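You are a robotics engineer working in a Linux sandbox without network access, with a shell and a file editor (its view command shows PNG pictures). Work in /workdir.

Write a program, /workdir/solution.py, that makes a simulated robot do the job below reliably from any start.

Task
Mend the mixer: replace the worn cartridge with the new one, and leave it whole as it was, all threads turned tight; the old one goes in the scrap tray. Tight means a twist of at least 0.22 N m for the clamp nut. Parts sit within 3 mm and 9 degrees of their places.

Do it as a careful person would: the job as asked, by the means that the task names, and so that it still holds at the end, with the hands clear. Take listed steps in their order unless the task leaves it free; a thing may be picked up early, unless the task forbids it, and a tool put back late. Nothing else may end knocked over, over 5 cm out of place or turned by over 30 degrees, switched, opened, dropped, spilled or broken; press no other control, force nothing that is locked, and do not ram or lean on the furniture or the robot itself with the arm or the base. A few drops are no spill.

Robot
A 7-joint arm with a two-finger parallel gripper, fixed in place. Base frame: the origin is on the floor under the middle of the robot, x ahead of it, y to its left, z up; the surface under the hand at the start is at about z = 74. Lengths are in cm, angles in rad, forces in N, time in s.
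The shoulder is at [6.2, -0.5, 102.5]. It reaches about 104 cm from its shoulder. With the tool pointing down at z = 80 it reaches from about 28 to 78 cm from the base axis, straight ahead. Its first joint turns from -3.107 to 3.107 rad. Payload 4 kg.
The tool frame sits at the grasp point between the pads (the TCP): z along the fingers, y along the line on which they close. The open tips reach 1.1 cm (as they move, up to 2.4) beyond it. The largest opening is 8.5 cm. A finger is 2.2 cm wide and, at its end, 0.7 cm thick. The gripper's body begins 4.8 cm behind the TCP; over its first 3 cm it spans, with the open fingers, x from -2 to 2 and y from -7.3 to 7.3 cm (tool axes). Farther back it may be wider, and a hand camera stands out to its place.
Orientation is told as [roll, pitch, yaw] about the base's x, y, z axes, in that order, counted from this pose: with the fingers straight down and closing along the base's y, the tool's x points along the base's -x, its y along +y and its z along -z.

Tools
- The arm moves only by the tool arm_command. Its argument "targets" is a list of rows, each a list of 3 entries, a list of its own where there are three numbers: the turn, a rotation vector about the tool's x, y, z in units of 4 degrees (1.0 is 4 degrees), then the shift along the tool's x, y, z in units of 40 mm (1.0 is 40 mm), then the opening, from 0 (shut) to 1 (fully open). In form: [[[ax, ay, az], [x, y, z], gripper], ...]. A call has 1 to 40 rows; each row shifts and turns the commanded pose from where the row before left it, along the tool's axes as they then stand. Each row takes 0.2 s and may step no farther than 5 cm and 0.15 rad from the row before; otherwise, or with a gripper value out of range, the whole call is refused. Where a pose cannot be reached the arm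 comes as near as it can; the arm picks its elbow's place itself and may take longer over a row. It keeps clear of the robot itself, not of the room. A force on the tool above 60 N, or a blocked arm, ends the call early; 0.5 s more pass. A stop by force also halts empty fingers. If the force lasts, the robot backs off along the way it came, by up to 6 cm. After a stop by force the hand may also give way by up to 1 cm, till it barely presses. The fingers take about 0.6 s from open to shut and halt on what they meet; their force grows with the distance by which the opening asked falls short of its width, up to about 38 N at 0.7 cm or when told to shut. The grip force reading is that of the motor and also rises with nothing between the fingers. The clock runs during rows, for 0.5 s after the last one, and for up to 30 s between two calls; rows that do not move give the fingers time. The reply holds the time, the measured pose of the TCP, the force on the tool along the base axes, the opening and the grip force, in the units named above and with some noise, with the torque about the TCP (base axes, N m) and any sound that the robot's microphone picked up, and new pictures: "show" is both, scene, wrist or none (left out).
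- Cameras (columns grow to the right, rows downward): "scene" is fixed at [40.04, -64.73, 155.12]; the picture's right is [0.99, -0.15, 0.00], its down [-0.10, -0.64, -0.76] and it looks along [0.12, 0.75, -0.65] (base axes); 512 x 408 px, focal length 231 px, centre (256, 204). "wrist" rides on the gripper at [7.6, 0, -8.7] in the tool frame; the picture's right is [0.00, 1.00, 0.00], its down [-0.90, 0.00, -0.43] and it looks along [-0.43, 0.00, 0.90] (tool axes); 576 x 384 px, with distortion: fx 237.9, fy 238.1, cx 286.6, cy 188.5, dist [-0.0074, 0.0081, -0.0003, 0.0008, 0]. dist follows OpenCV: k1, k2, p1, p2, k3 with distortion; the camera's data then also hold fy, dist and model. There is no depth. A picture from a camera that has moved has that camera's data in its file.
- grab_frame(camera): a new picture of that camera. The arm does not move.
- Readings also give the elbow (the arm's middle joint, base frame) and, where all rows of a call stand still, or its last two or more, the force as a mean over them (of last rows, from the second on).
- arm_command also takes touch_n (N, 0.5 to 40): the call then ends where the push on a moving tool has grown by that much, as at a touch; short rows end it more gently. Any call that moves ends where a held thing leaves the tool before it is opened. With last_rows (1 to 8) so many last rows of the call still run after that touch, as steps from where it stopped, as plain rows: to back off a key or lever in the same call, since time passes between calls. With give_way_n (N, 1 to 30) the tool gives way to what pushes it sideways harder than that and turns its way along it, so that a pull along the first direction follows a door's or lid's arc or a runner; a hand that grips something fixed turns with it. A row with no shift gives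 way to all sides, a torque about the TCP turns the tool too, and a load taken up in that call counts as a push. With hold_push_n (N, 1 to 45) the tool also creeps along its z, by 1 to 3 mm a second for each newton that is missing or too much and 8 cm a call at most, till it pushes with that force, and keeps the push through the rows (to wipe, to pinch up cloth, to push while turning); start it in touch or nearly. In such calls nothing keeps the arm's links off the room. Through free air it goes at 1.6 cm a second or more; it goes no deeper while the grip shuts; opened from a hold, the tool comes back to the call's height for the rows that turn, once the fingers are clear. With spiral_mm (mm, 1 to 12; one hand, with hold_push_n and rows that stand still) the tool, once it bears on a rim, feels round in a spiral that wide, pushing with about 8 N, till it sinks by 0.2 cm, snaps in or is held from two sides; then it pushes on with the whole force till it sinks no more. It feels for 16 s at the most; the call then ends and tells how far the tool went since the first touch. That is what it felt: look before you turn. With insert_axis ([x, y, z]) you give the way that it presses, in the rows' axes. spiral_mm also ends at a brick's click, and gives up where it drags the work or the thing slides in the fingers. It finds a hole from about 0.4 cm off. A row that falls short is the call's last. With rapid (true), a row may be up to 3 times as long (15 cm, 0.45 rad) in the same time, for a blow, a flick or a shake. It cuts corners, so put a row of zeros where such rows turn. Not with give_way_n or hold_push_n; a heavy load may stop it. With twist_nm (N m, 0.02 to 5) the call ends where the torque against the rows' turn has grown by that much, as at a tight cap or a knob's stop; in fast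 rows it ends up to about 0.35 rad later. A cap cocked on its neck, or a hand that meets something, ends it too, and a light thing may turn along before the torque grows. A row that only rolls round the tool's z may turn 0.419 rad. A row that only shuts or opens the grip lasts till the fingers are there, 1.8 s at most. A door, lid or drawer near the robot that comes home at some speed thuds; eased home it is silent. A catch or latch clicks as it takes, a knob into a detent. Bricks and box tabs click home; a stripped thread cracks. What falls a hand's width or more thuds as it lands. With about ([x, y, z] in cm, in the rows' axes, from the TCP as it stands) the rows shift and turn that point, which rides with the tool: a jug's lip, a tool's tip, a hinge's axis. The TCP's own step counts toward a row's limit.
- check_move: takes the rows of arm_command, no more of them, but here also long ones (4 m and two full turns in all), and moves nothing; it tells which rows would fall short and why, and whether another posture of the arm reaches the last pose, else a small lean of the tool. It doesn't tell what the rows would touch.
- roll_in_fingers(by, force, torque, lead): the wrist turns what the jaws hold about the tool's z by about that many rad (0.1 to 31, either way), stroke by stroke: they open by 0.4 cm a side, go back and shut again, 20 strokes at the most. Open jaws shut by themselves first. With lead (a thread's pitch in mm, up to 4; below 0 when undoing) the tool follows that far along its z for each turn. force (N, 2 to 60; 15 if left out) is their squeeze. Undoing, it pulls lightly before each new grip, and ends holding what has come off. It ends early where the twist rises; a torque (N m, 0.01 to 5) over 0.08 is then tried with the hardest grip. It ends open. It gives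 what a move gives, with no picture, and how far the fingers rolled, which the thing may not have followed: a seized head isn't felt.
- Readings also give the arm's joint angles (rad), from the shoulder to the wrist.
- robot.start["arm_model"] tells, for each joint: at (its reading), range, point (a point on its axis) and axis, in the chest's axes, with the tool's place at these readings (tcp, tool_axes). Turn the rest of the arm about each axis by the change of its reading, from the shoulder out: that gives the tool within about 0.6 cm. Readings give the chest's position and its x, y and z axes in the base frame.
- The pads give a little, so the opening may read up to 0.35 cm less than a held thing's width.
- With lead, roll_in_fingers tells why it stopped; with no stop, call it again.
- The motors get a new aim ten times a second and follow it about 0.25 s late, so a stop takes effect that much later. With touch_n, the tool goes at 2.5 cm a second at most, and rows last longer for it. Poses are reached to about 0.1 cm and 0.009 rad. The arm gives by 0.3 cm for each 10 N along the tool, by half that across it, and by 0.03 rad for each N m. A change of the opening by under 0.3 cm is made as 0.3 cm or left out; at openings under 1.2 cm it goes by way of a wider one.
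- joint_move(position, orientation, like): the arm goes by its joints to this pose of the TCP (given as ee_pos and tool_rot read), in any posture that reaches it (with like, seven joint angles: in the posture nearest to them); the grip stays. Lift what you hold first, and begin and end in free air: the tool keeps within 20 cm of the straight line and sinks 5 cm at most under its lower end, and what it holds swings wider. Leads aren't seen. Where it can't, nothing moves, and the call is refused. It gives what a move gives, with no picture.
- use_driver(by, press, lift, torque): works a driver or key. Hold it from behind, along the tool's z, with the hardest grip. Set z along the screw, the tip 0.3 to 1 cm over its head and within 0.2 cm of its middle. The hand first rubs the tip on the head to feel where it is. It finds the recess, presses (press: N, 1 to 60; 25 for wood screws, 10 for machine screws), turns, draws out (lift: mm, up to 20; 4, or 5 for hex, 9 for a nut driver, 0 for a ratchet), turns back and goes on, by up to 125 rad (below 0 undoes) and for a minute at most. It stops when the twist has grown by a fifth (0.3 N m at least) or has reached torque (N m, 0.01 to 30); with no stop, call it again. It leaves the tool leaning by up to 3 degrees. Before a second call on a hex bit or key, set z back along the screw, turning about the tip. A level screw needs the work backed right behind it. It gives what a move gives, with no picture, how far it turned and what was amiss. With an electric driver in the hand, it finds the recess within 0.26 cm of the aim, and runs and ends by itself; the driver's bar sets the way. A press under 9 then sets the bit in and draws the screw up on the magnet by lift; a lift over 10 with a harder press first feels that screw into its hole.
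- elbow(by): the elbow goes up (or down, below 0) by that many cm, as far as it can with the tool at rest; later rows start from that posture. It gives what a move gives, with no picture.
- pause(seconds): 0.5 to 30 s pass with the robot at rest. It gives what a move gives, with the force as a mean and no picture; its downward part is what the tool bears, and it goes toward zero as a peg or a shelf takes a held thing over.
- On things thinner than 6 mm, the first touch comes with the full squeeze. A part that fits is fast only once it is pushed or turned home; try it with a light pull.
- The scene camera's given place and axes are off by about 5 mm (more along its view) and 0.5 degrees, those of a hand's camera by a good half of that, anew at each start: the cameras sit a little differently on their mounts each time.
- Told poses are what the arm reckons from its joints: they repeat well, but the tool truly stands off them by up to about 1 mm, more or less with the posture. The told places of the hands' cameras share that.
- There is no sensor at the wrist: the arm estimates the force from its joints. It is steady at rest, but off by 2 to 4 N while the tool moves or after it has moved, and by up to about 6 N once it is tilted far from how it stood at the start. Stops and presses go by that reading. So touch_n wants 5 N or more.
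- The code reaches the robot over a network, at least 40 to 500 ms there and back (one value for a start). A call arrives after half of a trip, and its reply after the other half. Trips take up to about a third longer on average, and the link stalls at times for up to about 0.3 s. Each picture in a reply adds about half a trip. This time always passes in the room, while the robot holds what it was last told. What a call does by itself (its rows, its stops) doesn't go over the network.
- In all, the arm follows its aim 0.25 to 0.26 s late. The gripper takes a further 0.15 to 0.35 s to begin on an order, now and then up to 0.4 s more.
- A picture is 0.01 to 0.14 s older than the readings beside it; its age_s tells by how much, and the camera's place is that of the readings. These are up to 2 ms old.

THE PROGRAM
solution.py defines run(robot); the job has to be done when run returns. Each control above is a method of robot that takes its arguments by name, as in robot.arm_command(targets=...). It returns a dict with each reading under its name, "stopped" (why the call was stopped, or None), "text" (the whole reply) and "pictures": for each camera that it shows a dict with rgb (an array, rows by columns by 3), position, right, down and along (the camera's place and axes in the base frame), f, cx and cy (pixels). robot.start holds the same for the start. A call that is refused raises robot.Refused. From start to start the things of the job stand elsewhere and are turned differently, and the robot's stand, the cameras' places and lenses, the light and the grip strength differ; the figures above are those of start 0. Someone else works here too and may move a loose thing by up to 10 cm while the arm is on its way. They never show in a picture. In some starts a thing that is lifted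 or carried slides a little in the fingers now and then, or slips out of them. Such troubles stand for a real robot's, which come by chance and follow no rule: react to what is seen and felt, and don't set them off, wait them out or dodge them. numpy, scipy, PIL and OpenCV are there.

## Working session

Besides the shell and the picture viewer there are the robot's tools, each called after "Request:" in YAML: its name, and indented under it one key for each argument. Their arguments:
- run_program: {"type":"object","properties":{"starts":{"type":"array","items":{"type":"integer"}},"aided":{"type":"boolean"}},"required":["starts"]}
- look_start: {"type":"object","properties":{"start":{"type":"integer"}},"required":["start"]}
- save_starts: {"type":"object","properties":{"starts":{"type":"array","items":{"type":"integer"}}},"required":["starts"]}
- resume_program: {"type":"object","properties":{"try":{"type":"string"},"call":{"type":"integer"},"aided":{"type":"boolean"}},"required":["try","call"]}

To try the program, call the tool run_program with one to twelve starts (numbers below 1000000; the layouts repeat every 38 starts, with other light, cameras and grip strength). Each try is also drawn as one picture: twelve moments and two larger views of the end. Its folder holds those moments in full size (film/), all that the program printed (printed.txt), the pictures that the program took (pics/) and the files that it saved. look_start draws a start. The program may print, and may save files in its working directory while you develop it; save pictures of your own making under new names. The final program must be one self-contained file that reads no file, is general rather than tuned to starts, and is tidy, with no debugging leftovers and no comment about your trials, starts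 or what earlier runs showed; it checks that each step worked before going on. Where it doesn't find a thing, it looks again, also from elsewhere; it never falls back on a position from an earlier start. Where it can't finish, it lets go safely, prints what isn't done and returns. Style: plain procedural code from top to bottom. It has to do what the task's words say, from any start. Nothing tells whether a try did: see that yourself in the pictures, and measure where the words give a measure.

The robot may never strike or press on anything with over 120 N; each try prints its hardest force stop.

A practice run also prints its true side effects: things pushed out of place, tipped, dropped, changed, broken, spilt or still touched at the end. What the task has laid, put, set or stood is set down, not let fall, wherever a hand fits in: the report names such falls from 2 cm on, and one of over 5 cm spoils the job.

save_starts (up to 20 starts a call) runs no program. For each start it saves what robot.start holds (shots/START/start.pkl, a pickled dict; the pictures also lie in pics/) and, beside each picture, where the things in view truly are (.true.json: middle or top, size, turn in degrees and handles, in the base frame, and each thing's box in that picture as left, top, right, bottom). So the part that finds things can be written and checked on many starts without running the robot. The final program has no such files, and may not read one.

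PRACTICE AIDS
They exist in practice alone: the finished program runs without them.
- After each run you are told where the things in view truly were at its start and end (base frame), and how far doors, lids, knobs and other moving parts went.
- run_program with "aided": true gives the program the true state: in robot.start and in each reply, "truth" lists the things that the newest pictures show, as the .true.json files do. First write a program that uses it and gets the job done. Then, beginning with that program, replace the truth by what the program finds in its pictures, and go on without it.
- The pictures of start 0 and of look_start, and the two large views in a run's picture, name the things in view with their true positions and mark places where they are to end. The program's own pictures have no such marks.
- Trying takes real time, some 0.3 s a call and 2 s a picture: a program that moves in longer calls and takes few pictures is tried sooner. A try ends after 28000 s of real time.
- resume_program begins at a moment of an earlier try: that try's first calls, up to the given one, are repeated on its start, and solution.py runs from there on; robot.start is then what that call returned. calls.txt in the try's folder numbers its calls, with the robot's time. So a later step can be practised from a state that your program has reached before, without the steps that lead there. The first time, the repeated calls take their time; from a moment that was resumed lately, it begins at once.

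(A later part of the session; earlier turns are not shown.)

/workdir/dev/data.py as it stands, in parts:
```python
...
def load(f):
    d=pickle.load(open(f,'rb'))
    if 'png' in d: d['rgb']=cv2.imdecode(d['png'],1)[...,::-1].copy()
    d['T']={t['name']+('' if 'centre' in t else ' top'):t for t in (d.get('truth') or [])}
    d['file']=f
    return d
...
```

View /tmp/a.png

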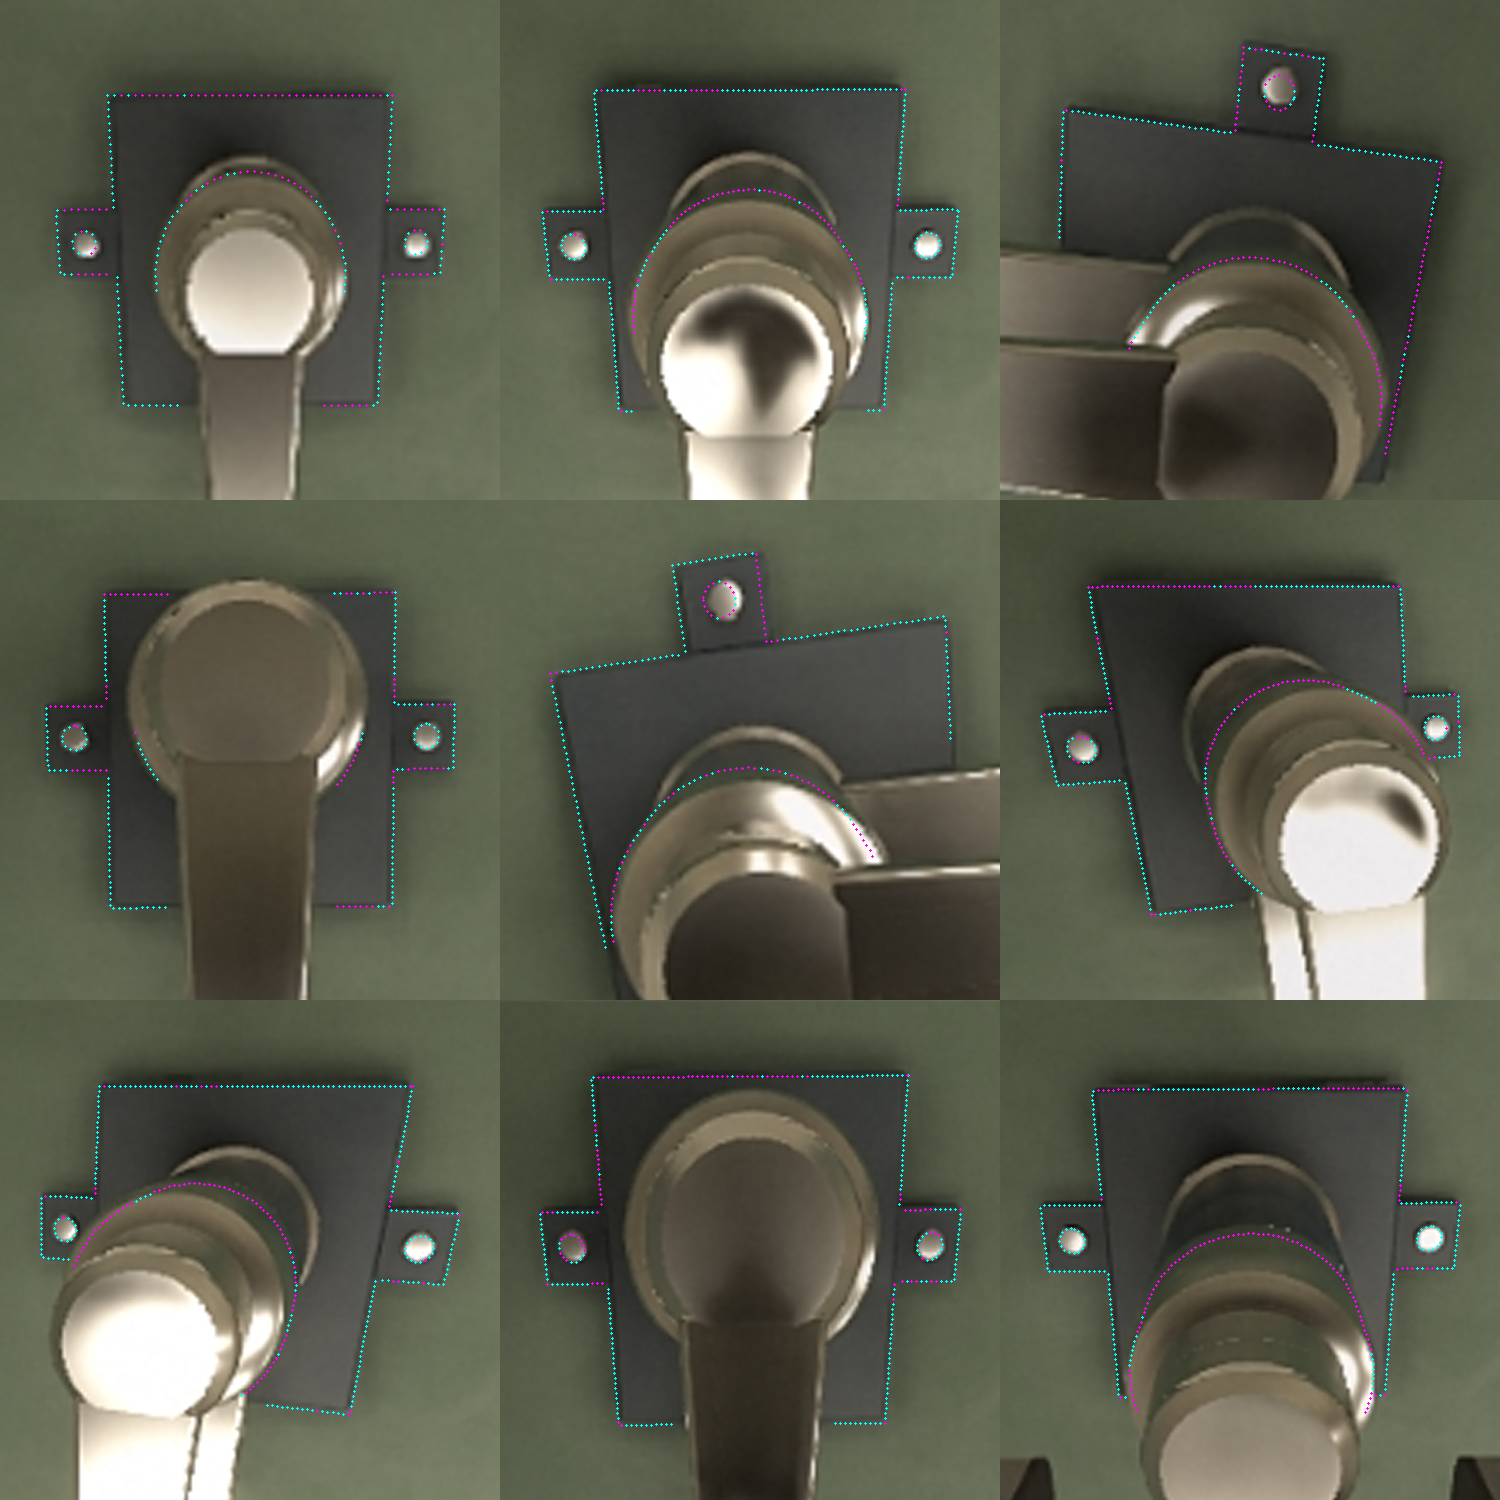

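```bash
cd /workdir && cat > dev/m1.py <<'EOF'
import numpy as np, cv2, pickle
from types import SimpleNamespace
from scipy.spatial.transform import Rotation as Rot
DOWN=np.diag([-1.,1.,-1.]); UP=np.array([0,0,1.]); T=74.0
S=SimpleNamespace()
def log(*a):
    with open('log.txt','a') as f: print(*a,file=f)
def note(r,tag=''):
    S.r=r
    extra=[l for l in r['text'].split('\n') if not l.startswith(('joints allow','stopped','mean f')) and l.split(':')[0] not in ('time_s','ee_pos','tool_rot','wrist_force','wrist_torque','width','grasp_force','joint angles','elbow','chest position','chest axes')]
    log(tag,'t',r['time_s'],'p',r['ee_pos'],r['tool_rot'],'F',r['wrist_force'],'w',r['width'],r['grasp_force'],'j',np.round(r['joint angles'],1),(r['stopped'] or '')[:90],extra or '')
    return r
def wrap(a): return (a+np.pi)%(2*np.pi)-np.pi
def axes(e): return Rot.from_euler('xyz',e).as_matrix()@DOWN
def u(a): return np.array([np.cos(a),np.sin(a),0])
def at(p,z): return np.array([p[0],p[1],T+z])
def here(): return np.array(S.r['ee_pos'])
def unwound(yaw,p,j7=0):
    mid=np.arctan2(p[1],p[0]-6)+np.pi+j7
    return mid+wrap(yaw-mid)
def move(p=None,yaw=None,pitch=0,roll=0,width=None,step=3.0,tag='move',**kw):
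    if width is not None: S.g=min(1,width/8.5)
    p0=here(); e0=np.array(S.r['tool_rot']); e0[2]=unwound(e0[2],p0,S.r['joint angles'][6])
    p=p0 if p is None else np.array(p,float)
    e=np.array([roll,pitch,e0[2] if yaw is None else unwound(yaw,p)])
    n=int(max(1,np.ceil(np.linalg.norm(p-p0)/step),np.ceil(np.linalg.norm(e-e0)/0.14)))
    rows=[]
    for i in range(n):
        A,B=axes(e0+(e-e0)*i/n),axes(e0+(e-e0)*(i+1)/n)
        rows.append([list(np.degrees(Rot.from_matrix(A.T@B).as_rotvec())/4),list(A.T@(p-p0)/n/4),S.g])
    while rows:
        r=note(S.robot.arm_command(targets=rows[:40],**kw),tag); rows=rows[40:]
        if r['stopped'] or 'out of reach' in r['text']: break
    log('      err',np.round(here()-p,2),np.round(wrap(np.array(r['tool_rot'])-e),3))
    return r
def fine(p,yaw,**kw):
    for i in range(4):
        move(p,yaw,**kw)
        if np.linalg.norm((here()-p)[:2])<0.04: break
def grip(w):
    S.g=min(1,w/8.5)
    return note(S.robot.arm_command(targets=[[[0,0,0],[0,0,0],S.g]]*2),'grip')
def snap(name,camera='wrist'):
    r=S.robot.grab_frame(camera=camera)
    d=dict(r['pictures'][camera]); d['truth']=r.get('truth')
    for k in ('ee_pos','tool_rot','width','time_s'): d[k]=S.r[k]
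    S.n+=1
    d['png']=cv2.imencode('.png',d.pop('rgb')[...,::-1])[1]
    pickle.dump(d,open(f"{S.n:03d}_{name.replace(' ','')}.pkl",'wb'))
    for t in r['truth']: S.true[t['name']+('' if 'centre' in t else ' top')]=t
def axis_of(t):
    a=np.radians(t['yaw']+90); c=np.array(t['centre'])
    if 'cartridge' in t['name']: c=c-0.15*u(a)
    if 'lever' in t['name']: c=c+2.7*u(a)
    return c,a
def inreach(p,z,margin=1.0):
    d=p[:2]-(6,0); r=np.sqrt((73.5-margin)**2-(T+z+31-102.5)**2)
    return at((6,0)+d*min(1,r/np.linalg.norm(d)),z)
PART={'mixer lever':(4.0,2.8,12.85),'trim dome':(5.5,2.6,9.5),'limit ring':(3.4,2.55,11.3),'clamp nut':(4.75,2.5,9.6),'worn cartridge':(1.0,7.85,7.0),'new cartridge':(1.0,7.85,7.0)}
EOF
cat > dev/d1.py <<'EOF'
def views(name,tag):
    snap(tag+'_scene_'+name,'scene')
    c=np.array(S.true[name]['centre'])
    move(inreach(c+7.6*u(S.psi),20),S.psi,width=8.5); snap(tag+'_nadir_'+name)
    t=S.true[name]; c=np.array(t['centre']); print(tag,name,t['centre'],t['yaw'],t['tilt'])
    move(inreach(c,20),S.psi+1.5); snap(tag+'_side_'+name)
    if np.hypot(*(c-S.M)[:2])>16:
        move(inreach(c,12),S.psi-1.5); snap(tag+'_low_'+name)
        move(inreach(c+7.6*u(S.psi),12),S.psi); snap(tag+'_lownadir_'+name)
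        move(at(here(),20),S.psi)
def run(robot):
    S.robot=robot; S.r=robot.start; S.g=1; S.n=0; S.true={}
    for t in robot.start['truth']: S.true[t['name']+('' if 'centre' in t else ' top')]=t
    S.M,S.th=axis_of(S.true['trim dome']); S.psi=S.th+np.pi; M,th,psi=S.M,S.th,S.psi
    left=u(th+np.pi/2)
    p=inreach(M-8*u(th),34,3); az=np.arctan2(p[1],p[0]-6)
    note(robot.joint_move(position=list(p),orientation=[0,0.3,wrap(psi)],like=[az,0.5,0,1.2,0,1.4,0]),'joint')
    snap('survey')
    move(inreach(M,32),psi); snap('survey')
    for dy,z,back in [(0,22,7.6),(1.6,22,7.6),(1.6,20,0),(0,20,0),(-1.6,20,0),(-1.6,22,7.6)]:
        move(at(M+back*u(psi+dy),z),psi+dy); snap('calib')
    spots={'mixer lever':M+20*left-1*u(th),'trim dome':M+19*left-16*u(th),'limit ring':M+30*left-8*u(th),'clamp nut':M+32*left-19*u(th),'worn cartridge':M+43*left-14*u(th)}
    for name in ('mixer lever','trim dome','limit ring','clamp nut','worn cartridge'):
        w,h,foot=PART[name]
        if 'ring' in name:
            for dy,z,back in [(0,18,7.6),(0,17,0),(1.6,17,0),(1.6,18,7.6),(2.7,17,0),(0,20,0),(-1.6,17,0),(-1.6,18,7.6),(-2.7,17,0)]:
                move(at(M+back*u(psi+dy),z),psi+dy); snap('ringcal')
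        move(at(M+7.6*u(psi),20),psi,width=8.5); snap('top_'+name)
        move(at(M,20),psi,width=w+2.4)
        fine(at(M,foot+h+2),psi)
        move(at(M,foot+h),psi,step=0.5,touch_n=8)
        if 'nut' in name:
            for k in range(4):
                r=note(robot.roll_in_fingers(by=-30,force=30,lead=-2),'roll')
                if r['width']<5.2: break
            S.g=0
            move(here()+4*UP,step=0.6)
        else:
            grip(0); snap('gripped_'+name)
            if name in('trim dome','worn cartridge'): move(here()+3*UP,step=0.2,tag='pull')
        move(at(M,(15.6 if 'cart' not in name else 11.5)+h),step=0.6,tag='lift')
        move(inreach(spots[name],here()[2]-T),psi)
        snap('held_'+name)
        rng=np.random.default_rng(int(abs(robot.start['ee_pos'][1])*100)+len(name))
        move(here()-rng.uniform(0,8)*UP,psi,pitch=rng.uniform(0,0.5),roll=rng.uniform(-0.15,0.15))
        grip(w+2); robot.pause(seconds=3)
        move(at(here(),20),psi,width=8.5); snap('after_'+name)
        views(name,'drop')
    for dy,z,back in [(0,18,7.6),(0,17,0),(1.6,17,0),(-1.6,17,0)]:
        move(at(M+back*u(psi+dy),z),psi+dy); snap('empty')
    move(at(here(),20),psi)
    views('new cartridge','stand')
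    move(inreach(M+20*left-8*u(th),30),psi); snap('all')
EOF
cat dev/m1.py dev/d1.py > solution.py
```

```text
(no output)
```

Request:
run_program:
  starts: [0,2,3,6,8,11,12,13,14,20,22,25]
  aided: true

```text
start 0: the program ran to its end; ended at 396 s after 193 calls; force stops 0; side effects: none; picture: runs/015_start0/film.png
truly, at the start (base frame, cm): new cartridge middle [70.8, -4.4, 77.9], turned -120.0 degrees; mixer lever middle [64.7, 14.0, 88.6], turned -90.0 degrees; trim dome middle [67.5, 14.0, 85.2], turned -90.0 degrees; scrap tray top [58.0, -7.5, 74.4], turned 24.0 degrees; scrap tray middle [58.0, -7.5, 75.5], turned 24.0 degrees
truly, at the end (base frame, cm): new cartridge middle [70.8, -4.4, 77.9], turned -120.0 degrees; limit ring middle [60.7, 44.4, 74.5], turned -87.0 degrees; mixer lever middle [63.4, 33.5, 75.8], turned -95.0 degrees; clamp nut middle [54.2, 46.6, 74.9], turned 89.0 degrees; trim dome middle [61.0, 39.1, 75.7], turned -44.0 degrees; worn cartridge middle [53.6, 54.0, 77.9], turned -86.0 degrees; scrap tray top [58.0, -7.5, 74.4], turned 24.0 degrees; mixer leaflet middle [87.9, 9.0, 87.3], turned -89.0 degrees
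drop mixer lever [63.0, 33.4, 75.8] -92.0 0
drop trim dome [61.0, 39.1, 75.7] -44.0 180
drop limit ring [60.7, 44.4, 74.5] -87.0 0
drop clamp nut [54.2, 46.6, 74.9] 89.0 0
drop worn cartridge [53.6, 54.0, 77.9] -86.0 0
stand new cartridge [70.8, -4.4, 77.9] -120.0 0

start 2: the program crashed; ended at 274 s after 128 calls; force stops 0; side effects: none; picture: runs/015_start2/film.png
truly, at the start (base frame, cm): new cartridge middle [62.3, -11.0, 77.9], turned -17.0 degrees; mixer lever middle [64.7, 9.0, 88.6], turned -90.0 degrees; trim dome middle [67.5, 9.0, 85.2], turned -90.0 degrees; scrap tray top [65.5, -21.0, 74.4], turned -90.0 degrees; scrap tray middle [65.5, -21.0, 75.5], turned -90.0 degrees
truly, at the end (base frame, cm): 
drop mixer lever [78.1, 35.7, 75.6] -2.0 90
drop trim dome [51.7, 28.1, 91.1] -90.0 1
drop limit ring [67.5, 9.0, 85.8] -90.0 0
Traceback (most recent call last):
  File "solution.py", line 107, in run
    views(name,'drop')
    ~~~~~^^^^^^^^^^^^^
  File "solution.py", line 62, in views
    c=np.array(S.true[name]['centre'])
               ~~~~~~^^^^^^
KeyError: 'clamp nut'

start 3: the program ran to its end; ended at 360 s after 181 calls; force stops 0; side effects: none; picture: runs/015_start3/film.png
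truly, at the start (base frame, cm): new cartridge middle [51.7, 2.5, 77.9], turned 108.0 degrees; mixer lever middle [59.7, 9.0, 88.6], turned -90.0 degrees; trim dome middle [62.5, 9.0, 85.2], turned -90.0 degrees; scrap tray top [60.5, -21.0, 74.4], turned -90.0 degrees
truly, at the end (base frame, cm): new cartridge middle [51.7, 2.5, 77.9], turned 108.0 degrees; limit ring middle [57.8, 38.7, 74.5], turned -92.0 degrees; mixer lever middle [71.7, 17.8, 75.6], turned 116.0 degrees; clamp nut middle [50.9, 40.1, 74.9], turned 89.0 degrees; trim dome middle [66.1, 25.4, 75.7], turned -100.0 degrees; worn cartridge middle [51.0, 52.2, 77.9], turned -88.0 degrees; scrap tray top [60.5, -21.0, 74.4], turned -90.0 degrees; mixer leaflet middle [85.8, 13.4, 87.3], turned -74.0 degrees
drop mixer lever [71.7, 17.8, 75.6] 116.0 90
drop trim dome [66.1, 25.4, 75.7] -100.0 180
drop limit ring [57.8, 38.7, 74.5] -92.0 180
drop clamp nut [50.9, 40.1, 74.9] 89.0 0
drop worn cartridge [51.0, 52.2, 77.9] -88.0 0
stand new cartridge [51.7, 2.5, 77.9] 108.0 0

start 6: the program crashed; ended at 292 s after 131 calls; force stops 0; side effects: none; picture: runs/015_start6/film.png
truly, at the start (base frame, cm): new cartridge middle [61.7, -12.8, 77.9], turned 143.0 degrees; mixer lever middle [59.7, 4.0, 88.6], turned -90.0 degrees; trim dome middle [62.5, 4.0, 85.2], turned -90.0 degrees; scrap tray top [60.5, -26.0, 74.4], turned -90.0 degrees
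truly, at the end (base frame, cm): 
drop mixer lever [76.3, 22.2, 75.3] -88.0 175
drop trim dome [46.6, 23.0, 91.3] -90.0 0
drop limit ring [62.5, 4.0, 85.8] -90.0 0
Traceback (most recent call last):
  File "solution.py", line 107, in run
    views(name,'drop')
    ~~~~~^^^^^^^^^^^^^
  File "solution.py", line 62, in views
    c=np.array(S.true[name]['centre'])
               ~~~~~~^^^^^^
KeyError: 'clamp nut'

start 8: the program ran to its end; ended at 396 s after 189 calls; force stops 0; side effects: mx worn was dropped, not set down; picture: runs/015_start8/film.png
truly, at the start (base frame, cm): new cartridge middle [75.5, 2.5, 77.9], turned 91.0 degrees; mixer lever middle [69.7, 19.0, 88.6], turned -90.0 degrees; trim dome middle [72.5, 19.0, 85.2], turned -90.0 degrees; scrap tray top [61.3, 8.5, 74.4], turned -162.0 degrees
truly, at the end (base frame, cm): new cartridge middle [75.5, 2.5, 77.9], turned 91.0 degrees; limit ring middle [60.1, 44.6, 75.7], turned -97.0 degrees; mixer lever middle [74.7, 35.4, 75.3], turned -83.0 degrees; clamp nut middle [58.1, 52.2, 76.4], turned -90.0 degrees; trim dome middle [78.0, 47.5, 75.7], turned -81.0 degrees; worn cartridge middle [53.1, 46.7, 75.9], turned 49.0 degrees; scrap tray top [61.3, 8.5, 74.4], turned -162.0 degrees; scrap tray middle [61.3, 8.5, 75.5], turned -162.0 degrees
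drop mixer lever [74.7, 35.4, 75.3] -83.0 175
drop trim dome [78.0, 47.5, 75.7] -81.0 0
drop limit ring [60.1, 44.6, 75.7] -97.0 90
drop clamp nut [56.6, 52.5, 76.4] -67.0 90
drop worn cartridge [53.1, 46.7, 75.9] 49.0 90
stand new cartridge [75.5, 2.5, 77.9] 91.0 0

start 11: the program ran to its end; ended at 411 s after 191 calls; force stops 0; side effects: none; picture: runs/015_start11/film.png
truly, at the start (base frame, cm): new cartridge middle [46.0, 1.2, 77.9], turned -50.0 degrees; mixer lever middle [59.7, 14.0, 88.6], turned -90.0 degrees; trim dome middle [62.5, 14.0, 85.2], turned -90.0 degrees; scrap tray top [69.4, 2.8, 74.4], turned 111.0 degrees
truly, at the end (base frame, cm): new cartridge middle [46.0, 1.2, 77.9], turned -50.0 degrees; limit ring middle [58.2, 43.8, 74.5], turned -92.0 degrees; mixer lever middle [75.3, 30.4, 75.3], turned -110.0 degrees; clamp nut middle [49.0, 46.3, 74.9], turned 96.0 degrees; trim dome middle [68.4, 34.1, 75.7], turned -123.0 degrees; worn cartridge middle [48.8, 55.1, 77.9], turned -91.0 degrees; scrap tray top [69.4, 2.8, 74.4], turned 111.0 degrees
drop mixer lever [75.2, 30.4, 75.3] -110.0 175
drop trim dome [68.4, 34.1, 75.7] -123.0 0
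drop limit ring [58.2, 43.8, 74.5] -92.0 180
drop clamp nut [49.0, 46.3, 74.9] 96.0 0
drop worn cartridge [48.8, 55.1, 77.9] -91.0 0
stand new cartridge [46.0, 1.2, 77.9] -50.0 0

start 12: the program ran to its end; ended at 389 s after 183 calls; force stops 0; side effects: mx worn was dropped, not set down; picture: runs/015_start12/film.png
truly, at the start (base frame, cm): new cartridge middle [63.3, -12.3, 77.9], turned 132.0 degrees; mixer lever middle [69.7, -1.0, 88.6], turned -90.0 degrees; trim dome middle [72.5, -1.0, 85.2], turned -90.0 degrees; scrap tray top [70.5, -31.0, 74.4], turned -90.0 degrees
truly, at the end (base frame, cm): 
drop mixer lever [84.6, 18.6, 75.3] -81.0 175
drop trim dome [56.5, 17.9, 94.2] -90.0 3
drop limit ring [72.5, -1.0, 85.8] -90.0 0
drop clamp nut [56.4, 34.0, 74.9] -98.0 0
drop worn cartridge [72.6, -1.0, 84.9] -90.0 0
stand new cartridge [63.3, -12.3, 77.9] 132.0 0

start 13: the program ran to its end; ended at 425 s after 185 calls; force stops 0; side effects: mx worn was dropped, not set down; picture: runs/015_start13/film.png
truly, at the start (base frame, cm): new cartridge middle [53.4, -7.4, 77.9], turned -58.0 degrees; mixer lever middle [59.7, -1.0, 88.6], turned -90.0 degrees; trim dome middle [62.5, -1.0, 85.2], turned -90.0 degrees; scrap tray top [64.9, -20.3, 74.4], turned 128.0 degrees
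truly, at the end (base frame, cm): new cartridge middle [53.4, -7.4, 77.9], turned -58.0 degrees; limit ring middle [58.3, 29.0, 74.5], turned -85.0 degrees; mixer lever middle [74.5, 25.6, 75.2], turned 72.0 degrees; clamp nut middle [45.7, 31.2, 74.9], turned 91.0 degrees; trim dome middle [51.8, 18.6, 75.7], turned -78.0 degrees; worn cartridge middle [54.4, 34.0, 75.9], turned 70.0 degrees; scrap tray top [64.9, -20.3, 74.4], turned 128.0 degrees
drop mixer lever [74.5, 25.6, 75.2] 72.0 28
drop trim dome [51.8, 18.6, 75.7] -78.0 0
drop limit ring [58.3, 29.0, 74.5] -85.0 180
drop clamp nut [45.7, 31.2, 74.9] 91.0 0
drop worn cartridge [54.4, 34.0, 75.9] 70.0 90
stand new cartridge [53.4, -7.4, 77.9] -58.0 0

start 14: the program ran to its end; ended at 344 s after 170 calls; force stops 0; side effects: none; picture: runs/015_start14/film.png
truly, at the start (base frame, cm): new cartridge middle [65.9, -7.9, 77.9], turned -32.0 degrees; mixer lever middle [59.7, 4.0, 88.6], turned -90.0 degrees; trim dome middle [62.5, 4.0, 85.2], turned -90.0 degrees; scrap tray top [60.5, -26.0, 74.4], turned -90.0 degrees
truly, at the end (base frame, cm): new cartridge middle [65.9, -7.9, 77.9], turned -32.0 degrees; limit ring middle [57.4, 33.6, 74.5], turned -81.0 degrees; mixer lever middle [57.6, 18.6, 75.3], turned 37.0 degrees; clamp nut middle [55.9, 31.7, 75.6], turned 84.0 degrees; trim dome middle [64.0, 13.8, 76.7], turned -87.0 degrees; worn cartridge middle [49.1, 46.2, 77.9], turned -90.0 degrees; scrap tray top [60.5, -26.0, 74.4], turned -90.0 degrees; mixer leaflet middle [85.9, 16.6, 87.3], turned -86.0 degrees
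drop mixer lever [57.6, 18.7, 75.3] 38.0 175
drop trim dome [64.0, 13.8, 76.7] -87.0 90
drop limit ring [55.1, 33.4, 74.5] -88.0 0
drop clamp nut [55.9, 31.7, 75.6] 84.0 162
drop worn cartridge [49.1, 46.2, 77.9] -90.0 0
stand new cartridge [65.9, -7.9, 77.9] -32.0 0

start 20: the program ran to its end; ended at 427 s after 175 calls; force stops 0; side effects: none; picture: runs/015_start20/film.png
truly, at the start (base frame, cm): new cartridge middle [9.0, -48.7, 77.9], turned -100.0 degrees; mixer lever middle [19.0, -54.7, 88.6], turned 180.0 degrees; trim dome middle [19.0, -57.5, 85.2], turned 180.0 degrees; scrap tray top [4.0, -63.0, 74.4], turned 57.0 degrees
truly, at the end (base frame, cm): 
drop mixer lever [33.9, -58.7, 75.6] -53.0 90
drop trim dome [41.1, -53.4, 75.7] -154.0 180
drop limit ring [51.3, -57.9, 74.5] 179.0 0
drop clamp nut [50.9, -38.3, 90.3] 1.0 0
drop worn cartridge [19.0, -57.6, 84.9] -180.0 0
stand new cartridge [9.0, -48.7, 77.9] -100.0 0

start 22: the program ran to its end; ended at 378 s after 184 calls; force stops 0; side effects: none; picture: runs/015_start22/film.png
truly, at the start (base frame, cm): new cartridge middle [61.4, 12.4, 77.9], turned 102.0 degrees; mixer lever middle [69.7, 19.0, 88.6], turned -90.0 degrees; trim dome middle [72.5, 19.0, 85.2], turned -90.0 degrees; scrap tray top [70.5, -11.0, 74.4], turned -90.0 degrees
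truly, at the end (base frame, cm): new cartridge middle [61.4, 12.4, 77.9], turned 102.0 degrees; limit ring middle [60.1, 44.0, 74.5], turned -104.0 degrees; mixer lever middle [77.7, 33.8, 75.3], turned -111.0 degrees; clamp nut middle [61.6, 48.5, 74.9], turned -95.0 degrees; trim dome middle [67.1, 36.7, 75.7], turned -166.0 degrees; worn cartridge middle [58.1, 51.5, 76.0], turned -101.0 degrees; scrap tray top [70.5, -11.0, 74.4], turned -90.0 degrees; mixer leaflet middle [91.3, 19.6, 87.3], turned -93.0 degrees
drop mixer lever [77.6, 33.8, 75.3] -109.0 175
drop trim dome [67.1, 36.7, 75.7] -166.0 0
drop limit ring [59.9, 44.8, 74.5] -93.0 0
drop clamp nut [61.6, 48.5, 74.9] -95.0 0
drop worn cartridge [58.1, 51.5, 76.0] -101.0 84
stand new cartridge [61.4, 12.4, 77.9] 102.0 0

start 25: the program ran to its end; ended at 371 s after 182 calls; force stops 0; side effects: mx worn was dropped, not set down; picture: runs/015_start25/film.png
truly, at the start (base frame, cm): new cartridge middle [49.1, -47.5, 77.9], turned 135.0 degrees; mixer lever middle [38.0, -53.6, 88.6], turned -135.0 degrees; trim dome middle [40.0, -55.5, 85.2], turned -135.0 degrees; scrap tray top [23.8, -59.7, 74.4], turned -116.0 degrees
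truly, at the end (base frame, cm): new cartridge middle [49.1, -48.0, 77.9], turned 127.0 degrees; limit ring middle [57.8, -33.0, 74.5], turned -118.0 degrees; mixer lever middle [61.0, -50.6, 75.6], turned 135.0 degrees; clamp nut middle [53.9, -26.3, 74.9], turned -137.0 degrees; trim dome middle [53.2, 1.2, 76.8], turned 95.0 degrees; worn cartridge middle [43.4, -45.3, 75.8], turned 169.0 degrees; scrap tray top [23.8, -59.7, 74.4], turned -116.0 degrees; mixer leaflet middle [51.1, -70.7, 87.3], turned -139.0 degrees
drop mixer lever [61.0, -50.6, 75.6] 135.0 90
drop trim dome [53.2, 1.2, 76.8] 95.0 90
drop limit ring [57.8, -33.0, 74.5] -118.0 0
drop clamp nut [53.9, -26.3, 74.9] -137.0 0
drop worn cartridge [43.4, -45.3, 75.8] 169.0 90
stand new cartridge [49.1, -48.0, 77.9] 127.0 0
```

View /workdir/runs/015_start2/film.png

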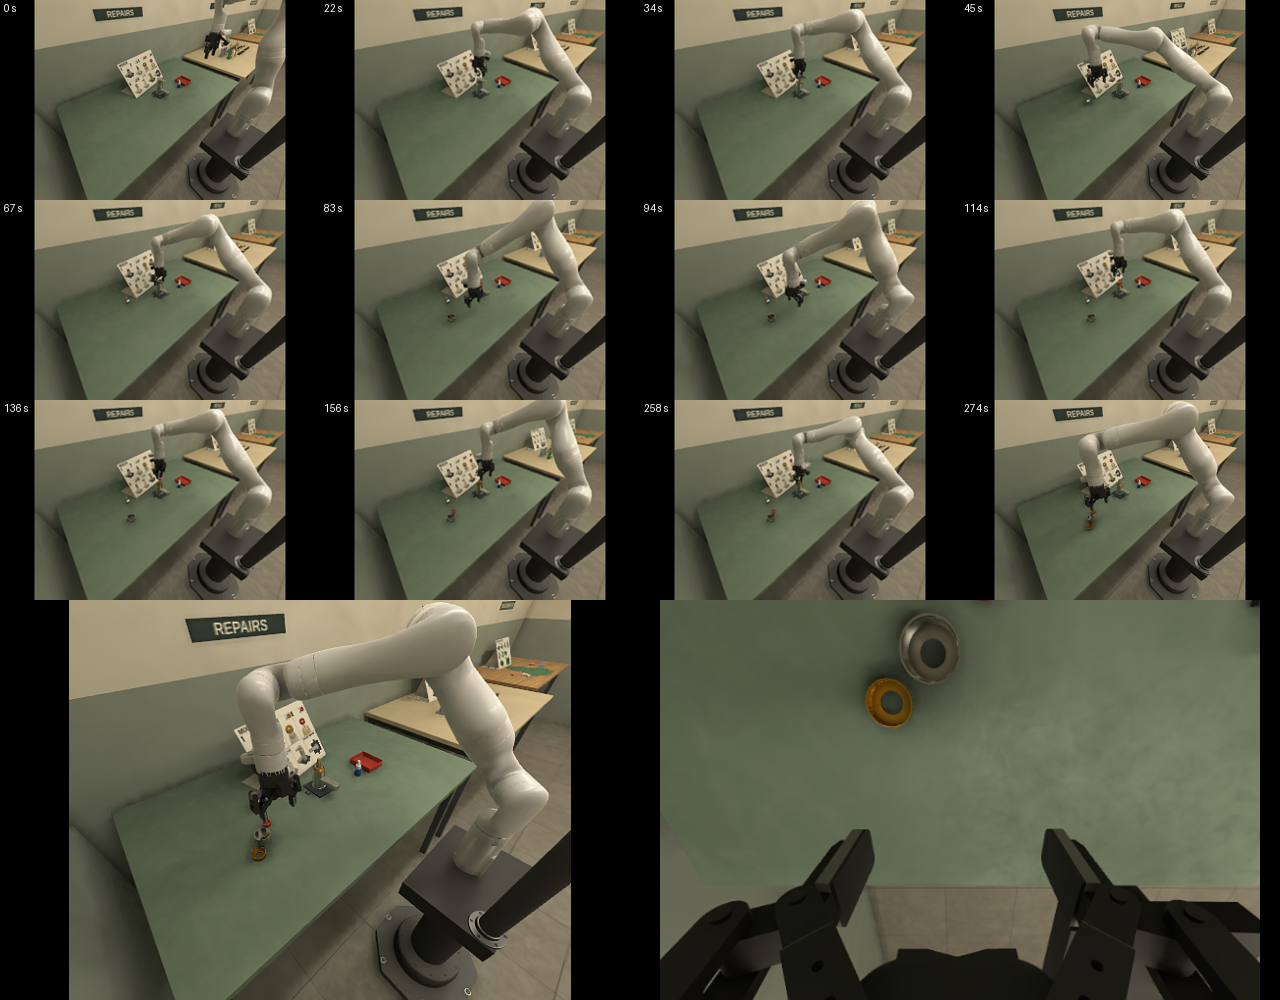

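```bash
cd /workdir && grep -v "  err" runs/015_start2/log.txt | sed -n '24,56p' | cut -c1-260
```

```text
move t 61.4 p [59.81, 9.02, 93.99] [-0.005, 0.002, -3.14] F [-0.7, -0.6, -1.7] w 8.52 0.0 j [ 0.1  0.6 -0.   1.3  0.   1.2 -0.2]  
move t 62.8 p [67.58, 9.02, 94.04] [0.003, 0.0, 3.135] F [-0.4, -1.6, -0.9] w 7.92 0.1 j [ 0.1  0.8 -0.   0.9  0.   1.4 -0.2]  
move t 63.9 p [67.45, 8.94, 88.01] [0.003, -0.002, -3.14] F [-0.5, -2.0, -0.6] w 7.92 0.0 j [ 0.1  0.9 -0.   1.   0.   1.2 -0.2]  
move t 64.7 p [67.54, 9.01, 88.14] [0.003, 0.0, -3.14] F [-1.0, -1.7, -0.8] w 7.92 0.1 j [ 0.1  0.9 -0.   1.   0.   1.2 -0.2]  
move t 65.5 p [67.52, 8.99, 88.11] [-0.003, 0.005, -3.14] F [-0.6, -1.0, -0.5] w 7.92 0.1 j [ 0.1  0.9 -0.   1.   0.   1.2 -0.2]  
move t 67.0 p [67.44, 8.99, 86.03] [-0.002, -0.009, -3.14] F [-1.2, 0.5, -0.3] w 7.92 0.0 j [ 0.1  0.9 -0.   1.   0.   1.2 -0.2]  
grip t 68.9 p [67.45, 9.02, 86.09] [-0.004, -0.007, -3.14] F [-1.2, 0.6, -0.3] w 5.47 42.5 j [ 0.1  0.9 -0.   1.   0.   1.2 -0.2]  
pull t 72.7 p [67.46, 8.96, 89.18] [0.004, -0.002, -3.14] F [-1.4, -0.7, -3.8] w 5.47 42.9 j [ 0.1  0.9 -0.   1.   0.   1.3 -0.2]  ['heard: pop']
lift t 74.4 p [67.45, 8.99, 92.12] [-0.003, 0.004, -3.14] F [-0.2, -2.1, -4.4] w 5.47 43.2 j [ 0.1  0.8 -0.   1.   0.   1.3 -0.2]  
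move t 76.8 p [51.61, 28.03, 92.01] [0.005, 0.001, 3.14] F [-0.5, -2.8, -1.3] w 5.47 42.8 j [ 0.5  0.6 -0.   1.4  0.   1.1 -0.6]  
move t 78.2 p [51.61, 28.08, 85.15] [-0.032, 0.002, -3.14] F [0.0, -0.9, -1.7] w 5.47 42.6 j [ 0.5  0.7 -0.1  1.5  0.   0.9 -0.5]  
grip t 79.8 p [51.59, 28.07, 85.16] [-0.032, 0.002, -3.14] F [0.1, -0.9, -1.7] w 7.56 0.0 j [ 0.5  0.7 -0.1  1.5  0.   0.9 -0.5]  
move t 84.5 p [51.52, 28.03, 94.0] [-0.005, 0.002, 3.137] F [0.4, -1.6, -3.1] w 8.52 0.1 j [ 0.5  0.6 -0.   1.3  0.   1.2 -0.6]  
move t 86.0 p [44.1, 28.11, 94.07] [0.004, 0.0, -3.141] F [-1.4, -1.4, -1.5] w 8.52 0.0 j [ 0.6  0.5 -0.   1.6  0.   1.1 -0.7]  
move t 88.9 p [51.85, 28.11, 93.87] [0.0, -0.002, -1.641] F [-1.7, -1.6, -1.5] w 8.52 0.1 j [ 0.3  0.7 -0.4  1.3  0.3  1.2  0.8]  
move t 94.0 p [51.58, 28.14, 85.97] [-0.003, -0.003, 1.644] F [1.5, -0.2, -0.5] w 8.52 0.1 j [ 0.8  0.7  0.4  1.5 -0.3  1.  -1.8]  
move t 96.9 p [44.13, 27.98, 85.99] [0.004, 0.002, -3.142] F [1.7, -2.0, -1.9] w 8.52 0.0 j [ 0.6  0.6 -0.   1.7  0.   0.9 -0.7]  
move t 98.4 p [44.13, 28.03, 94.07] [-0.005, -0.002, 3.138] F [1.3, -2.2, -2.0] w 8.52 0.1 j [ 0.6  0.5 -0.   1.6  0.   1.1 -0.6]  
move t 100.8 p [60.01, 9.05, 91.93] [-0.002, 0.0, -3.135] F [-1.8, -0.3, -1.9] w 8.52 0.0 j [ 0.2  0.7  0.   1.3 -0.   1.2 -0.2]  
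move t 102.1 p [67.52, 8.99, 91.01] [0.007, -0.003, 3.14] F [-0.9, -0.3, -1.7] w 8.52 0.1 j [ 0.2  0.9  0.   1.  -0.   1.3 -0.1]  
move t 105.2 p [67.48, 8.96, 91.04] [0.007, 0.004, -1.543] F [0.3, -1.3, -2.3] w 8.52 0.1 j [ 0.   0.9 -0.3  1.   0.3  1.3  1.3]  
move t 106.9 p [67.74, 1.41, 92.03] [-0.007, -0.005, -1.544] F [0.0, -0.9, -1.5] w 8.52 0.1 j [-0.1  0.9 -0.3  1.   0.3  1.4  1.4]  
move t 109.2 p [67.45, 9.08, 90.97] [0.003, -0.003, -0.436] F [-0.1, -3.1, -2.7] w 8.52 0.0 j [-0.1  0.9 -0.6  1.   0.5  1.4  2.3]  
move t 114.0 p [67.52, 9.09, 93.96] [0.004, -0.005, 3.136] F [-0.6, -1.4, -2.8] w 8.52 0.1 j [ 0.2  0.8  0.   0.9 -0.   1.4 -0.1]  
move t 117.1 p [67.47, 9.0, 91.05] [-0.005, -0.005, 1.547] F [0.3, -1.4, -1.3] w 8.52 0.0 j [ 0.3  0.9  0.4  1.  -0.3  1.3 -1.6]  
move t 118.4 p [67.77, 16.55, 91.88] [0.002, 0.002, 1.54] F [-0.4, -1.8, -1.7] w 8.52 0.0 j [ 0.4  0.9  0.4  0.9 -0.3  1.4 -1.7]  
move t 120.8 p [67.5, 8.93, 91.1] [0.002, -0.003, 0.438] F [0.2, -1.6, -1.0] w 8.52 0.1 j [ 0.4  0.9  0.6  1.  -0.4  1.4 -2.6]  
move t 125.5 p [59.81, 8.98, 93.91] [0.004, 0.0, -3.134] F [1.3, -0.2, -1.3] w 8.52 0.1 j [ 0.1  0.6 -0.   1.3  0.   1.2 -0.2]  
move t 126.8 p [67.57, 8.96, 93.96] [-0.001, -0.003, 3.138] F [-1.6, -1.6, -0.6] w 5.83 0.0 j [ 0.1  0.8 -0.   0.9  0.   1.4 -0.2]  
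move t 127.8 p [67.53, 9.04, 89.84] [-0.001, -0.002, 3.138] F [-0.2, -1.8, -0.9] w 5.83 0.1 j [ 0.1  0.9 -0.   1.   0.   1.3 -0.2]  
move t 128.8 p [67.44, 8.97, 89.87] [-0.002, -0.002, -3.137] F [0.1, -1.8, -1.5] w 5.83 0.0 j [ 0.1  0.9 -0.   1.   0.   1.3 -0.2]  
move t 129.7 p [67.51, 9.09, 89.81] [0.003, 0.005, 3.138] F [-1.4, -1.9, -1.5] w 5.83 0.0 j [ 0.1  0.9 -0.   1.   0.   1.3 -0.2]  
move t 130.5 p [67.54, 8.97, 89.89] [-0.002, -0.002, -3.136] F [-1.7, -2.0, -2.4] w 5.83 0.1 j [ 0.1  0.9 -0.   1.   0.   1.3 -0.1]  
```

```bash
cd /workdir && cat > dev/d2.py <<'EOF'
def run(robot):
    S.robot=robot; S.r=robot.start; S.g=1; S.n=0
    p=np.array([66,10,100.]); 
    note(robot.joint_move(position=list(p),orientation=[0,0,np.pi],like=[0.1,0.5,0,1.2,0,1.4,0]),'joint')
    out=[]; cmd=np.zeros(3)
    def step(d,n=1,tag='',**kw):
        nonlocal cmd
        d=np.array(d,float); cmd=cmd+d
        r=robot.arm_command(targets=[[[0,0,0],list(d*[1,-1,-1]/n/4),1]]*n,**kw)
        out.append((tag,cmd.copy(),r['ee_pos'],r['tool_rot'],r['joint angles'],r['wrist_force']))
    for i in range(3): step([0,0,0],2,'still')
    for i in range(3): step([0,0,-2],4,'down'); step([0,0,2],4,'up')
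    for i in range(8): step([0,0,-.5],2,'down')
    for i in range(6): step([0.03,0,0],1,'x')
    for i in range(6): step([-0.03,0,0],1,'-x')
    for i in range(6): step([0,0.03,0],1,'y')
    for i in range(6): step([0,-0.03,0],1,'-y')
    for i in range(2): step([0,0,4],2,'up'); step([0,0,-4],16,'slow',touch_n=8); step([0,0,0],2,'still')
    for i in range(2): step([0,5,0],2,'y'); step([0,-5,0],2,'-y'); step([0,0,0],2,'still')
    pickle.dump((p,out),open('out.pkl','wb'))
EOF
cat dev/m1.py dev/d2.py > solution.py
```

```text
(no output)
```

Request:
run_program:
  starts: [4]

```text
start 4: the program ran to its end; ended at 69 s after 54 calls; force stops 0; side effects: none; picture: runs/016_start4/film.png
truly, at the start (base frame, cm): new cartridge middle [54.3, -20.7, 77.9], turned 83.0 degrees; mixer lever middle [59.7, 4.0, 88.6], turned -90.0 degrees; trim dome middle [62.5, 4.0, 85.2], turned -90.0 degrees; scrap tray top [69.4, -12.3, 74.4], turned 177.0 degrees
truly, at the end (base frame, cm): new cartridge middle [54.3, -20.7, 77.9], turned 83.0 degrees; mixer lever middle [59.7, 4.0, 88.6], turned -90.0 degrees; trim dome middle [62.5, 4.0, 85.2], turned -90.0 degrees; scrap tray top [69.4, -12.3, 74.4], turned 177.0 degrees; scrap tray middle [69.4, -12.3, 75.5], turned 177.0 degrees; mixer leaflet middle [91.9, -5.9, 87.3], turned -88.0 degrees
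```

```bash
cd /workdir && python3 - <<'EOF'
import pickle,numpy as np,glob
p,out=pickle.load(open(sorted(glob.glob('runs/*_start4/out.pkl'))[-1],'rb'))
for tag,c,e,r,j,f in out:
    print(tag,np.round(c,2),np.round(np.array(e)-p-c,2),r[:2],round((r[2])%(2*np.pi)-np.pi,3))
EOF
```

```text
still [0. 0. 0.] [-0.02 -0.01  0.02] [0.003, -0.002] 0.002
still [0. 0. 0.] [-0.02 -0.01  0.02] [0.003, -0.002] 0.002
still [0. 0. 0.] [-0.02 -0.01  0.02] [0.003, -0.002] 0.002
down [ 0.  0. -2.] [-0.02  0.01 -0.07] [0.003, -0.002] 0.004
up [0. 0. 0.] [-0.04  0.    0.02] [0.003, 0.0] 0.002
down [ 0.  0. -2.] [-0.02  0.04 -0.04] [0.003, -0.002] 0.004
up [0. 0. 0.] [ 0.04  0.01 -0.01] [0.003, -0.002] 0.002
down [ 0.  0. -2.] [ 0.02  0.01 -0.02] [0.003, -0.002] 0.004
up [0. 0. 0.] [-0.01  0.03 -0.02] [0.003, 0.0] 0.002
down [ 0.   0.  -0.5] [ 0.02  0.02 -0.01] [0.003, -0.002] 0.004
down [ 0.  0. -1.] [0.03 0.03 0.  ] [0.003, -0.002] 0.004
down [ 0.   0.  -1.5] [ 0.02  0.02 -0.02] [0.003, -0.002] 0.004
down [ 0.  0. -2.] [ 0.06  0.04 -0.01] [0.003, -0.002] 0.004
down [ 0.   0.  -2.5] [ 0.04  0.03 -0.04] [0.003, -0.002] 0.004
down [ 0.  0. -3.] [0.05 0.02 0.01] [0.003, -0.002] 0.004
down [ 0.   0.  -3.5] [0.03 0.   0.04] [0.003, 0.0] 0.004
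down [ 0.  0. -4.] [0.07 0.01 0.  ] [0.003, -0.002] 0.004
x [ 0.03  0.   -4.  ] [ 0.02  0.   -0.01] [0.003, -0.002] 0.002
x [ 0.06  0.   -4.  ] [-0.01  0.    0.  ] [0.003, -0.002] 0.004
x [ 0.09  0.   -4.  ] [-0.04  0.    0.  ] [0.003, -0.002] 0.004
x [ 0.12  0.   -4.  ] [ 0.03 -0.02 -0.02] [0.003, -0.002] 0.002
x [ 0.15  0.   -4.  ] [ 0.   -0.02 -0.03] [0.003, -0.002] 0.002
x [ 0.18  0.   -4.  ] [-0.03 -0.02 -0.02] [0.003, -0.002] 0.004
-x [ 0.15  0.   -4.  ] [ 0.   -0.02 -0.02] [0.003, -0.002] 0.002
-x [ 0.12  0.   -4.  ] [ 0.03 -0.02 -0.02] [0.003, -0.002] 0.004
-x [ 0.09  0.   -4.  ] [-0.02 -0.01 -0.04] [0.003, -0.002] 0.002
-x [ 0.06  0.   -4.  ] [-0.01  0.01  0.01] [0.003, -0.002] 0.004
-x [ 0.03  0.   -4.  ] [0.02 0.01 0.  ] [0.003, -0.002] 0.002
-x [ 0.  0. -4.] [0.05 0.01 0.  ] [0.003, -0.002] 0.004
y [ 0.    0.03 -4.  ] [ 0.05 -0.02  0.  ] [0.003, -0.002] 0.004
y [ 0.    0.06 -4.  ] [ 0.05 -0.05  0.  ] [0.003, -0.002] 0.004
y [ 0.    0.09 -4.  ] [-0.02  0.05  0.  ] [0.003, -0.002] 0.004
y [ 0.    0.12 -4.  ] [-0.02  0.01  0.01] [0.003, -0.002] 0.002
y [ 0.    0.15 -4.  ] [-0.02 -0.02  0.01] [0.003, -0.002] 0.004
y [ 0.    0.18 -4.  ] [0.   0.06 0.02] [0.003, -0.002] 0.002
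-y [ 0.    0.15 -4.  ] [-0.04 -0.04  0.  ] [0.003, -0.002] 0.002
-y [ 0.    0.12 -4.  ] [-0.04 -0.    0.02] [0.003, -0.002] 0.004
-y [ 0.    0.09 -4.  ] [-0.04  0.03  0.01] [0.003, -0.002] 0.004
-y [ 0.    0.06 -4.  ] [-0.04  0.06  0.01] [0.003, -0.002] 0.004
-y [ 0.    0.03 -4.  ] [-0.05 -0.02 -0.02] [0.003, -0.002] 0.002
-y [ 0.  0. -4.] [-0.05  0.01 -0.01] [0.003, -0.002] 0.002
up [0. 0. 0.] [0.02 0.03 0.01] [0.003, -0.002] 0.002
slow [ 0.  0. -4.] [0.04 0.05 0.04] [0.003, -0.002] 0.004
still [ 0.  0. -4.] [ 0.03  0.03 -0.04] [0.003, -0.002] 0.002
up [0. 0. 0.] [-0.05 -0.03  0.02] [0.003, 0.0] 0.002
slow [ 0.  0. -4.] [-0.03  0.04 -0.04] [0.003, -0.002] 0.004
still [ 0.  0. -4.] [-0.03  0.04  0.01] [0.003, -0.002] 0.002
y [ 0.  5. -4.] [ 0.04 -0.01 -0.05] [0.005, -0.002] 0.002
-y [ 0.  0. -4.] [-0.02  0.07 -0.01] [0.0, -0.002] 0.004
still [ 0.  0. -4.] [-0.01  0.03 -0.01] [0.003, -0.002] 0.002
y [ 0.  5. -4.] [-0.02 -0.06 -0.02] [0.005, -0.002] 0.002
-y [ 0.  0. -4.] [0.05 0.   0.04] [0.0, 0.0] 0.002
still [ 0.  0. -4.] [ 0.05  0.01 -0.01] [0.002, 0.0] 0.002
```

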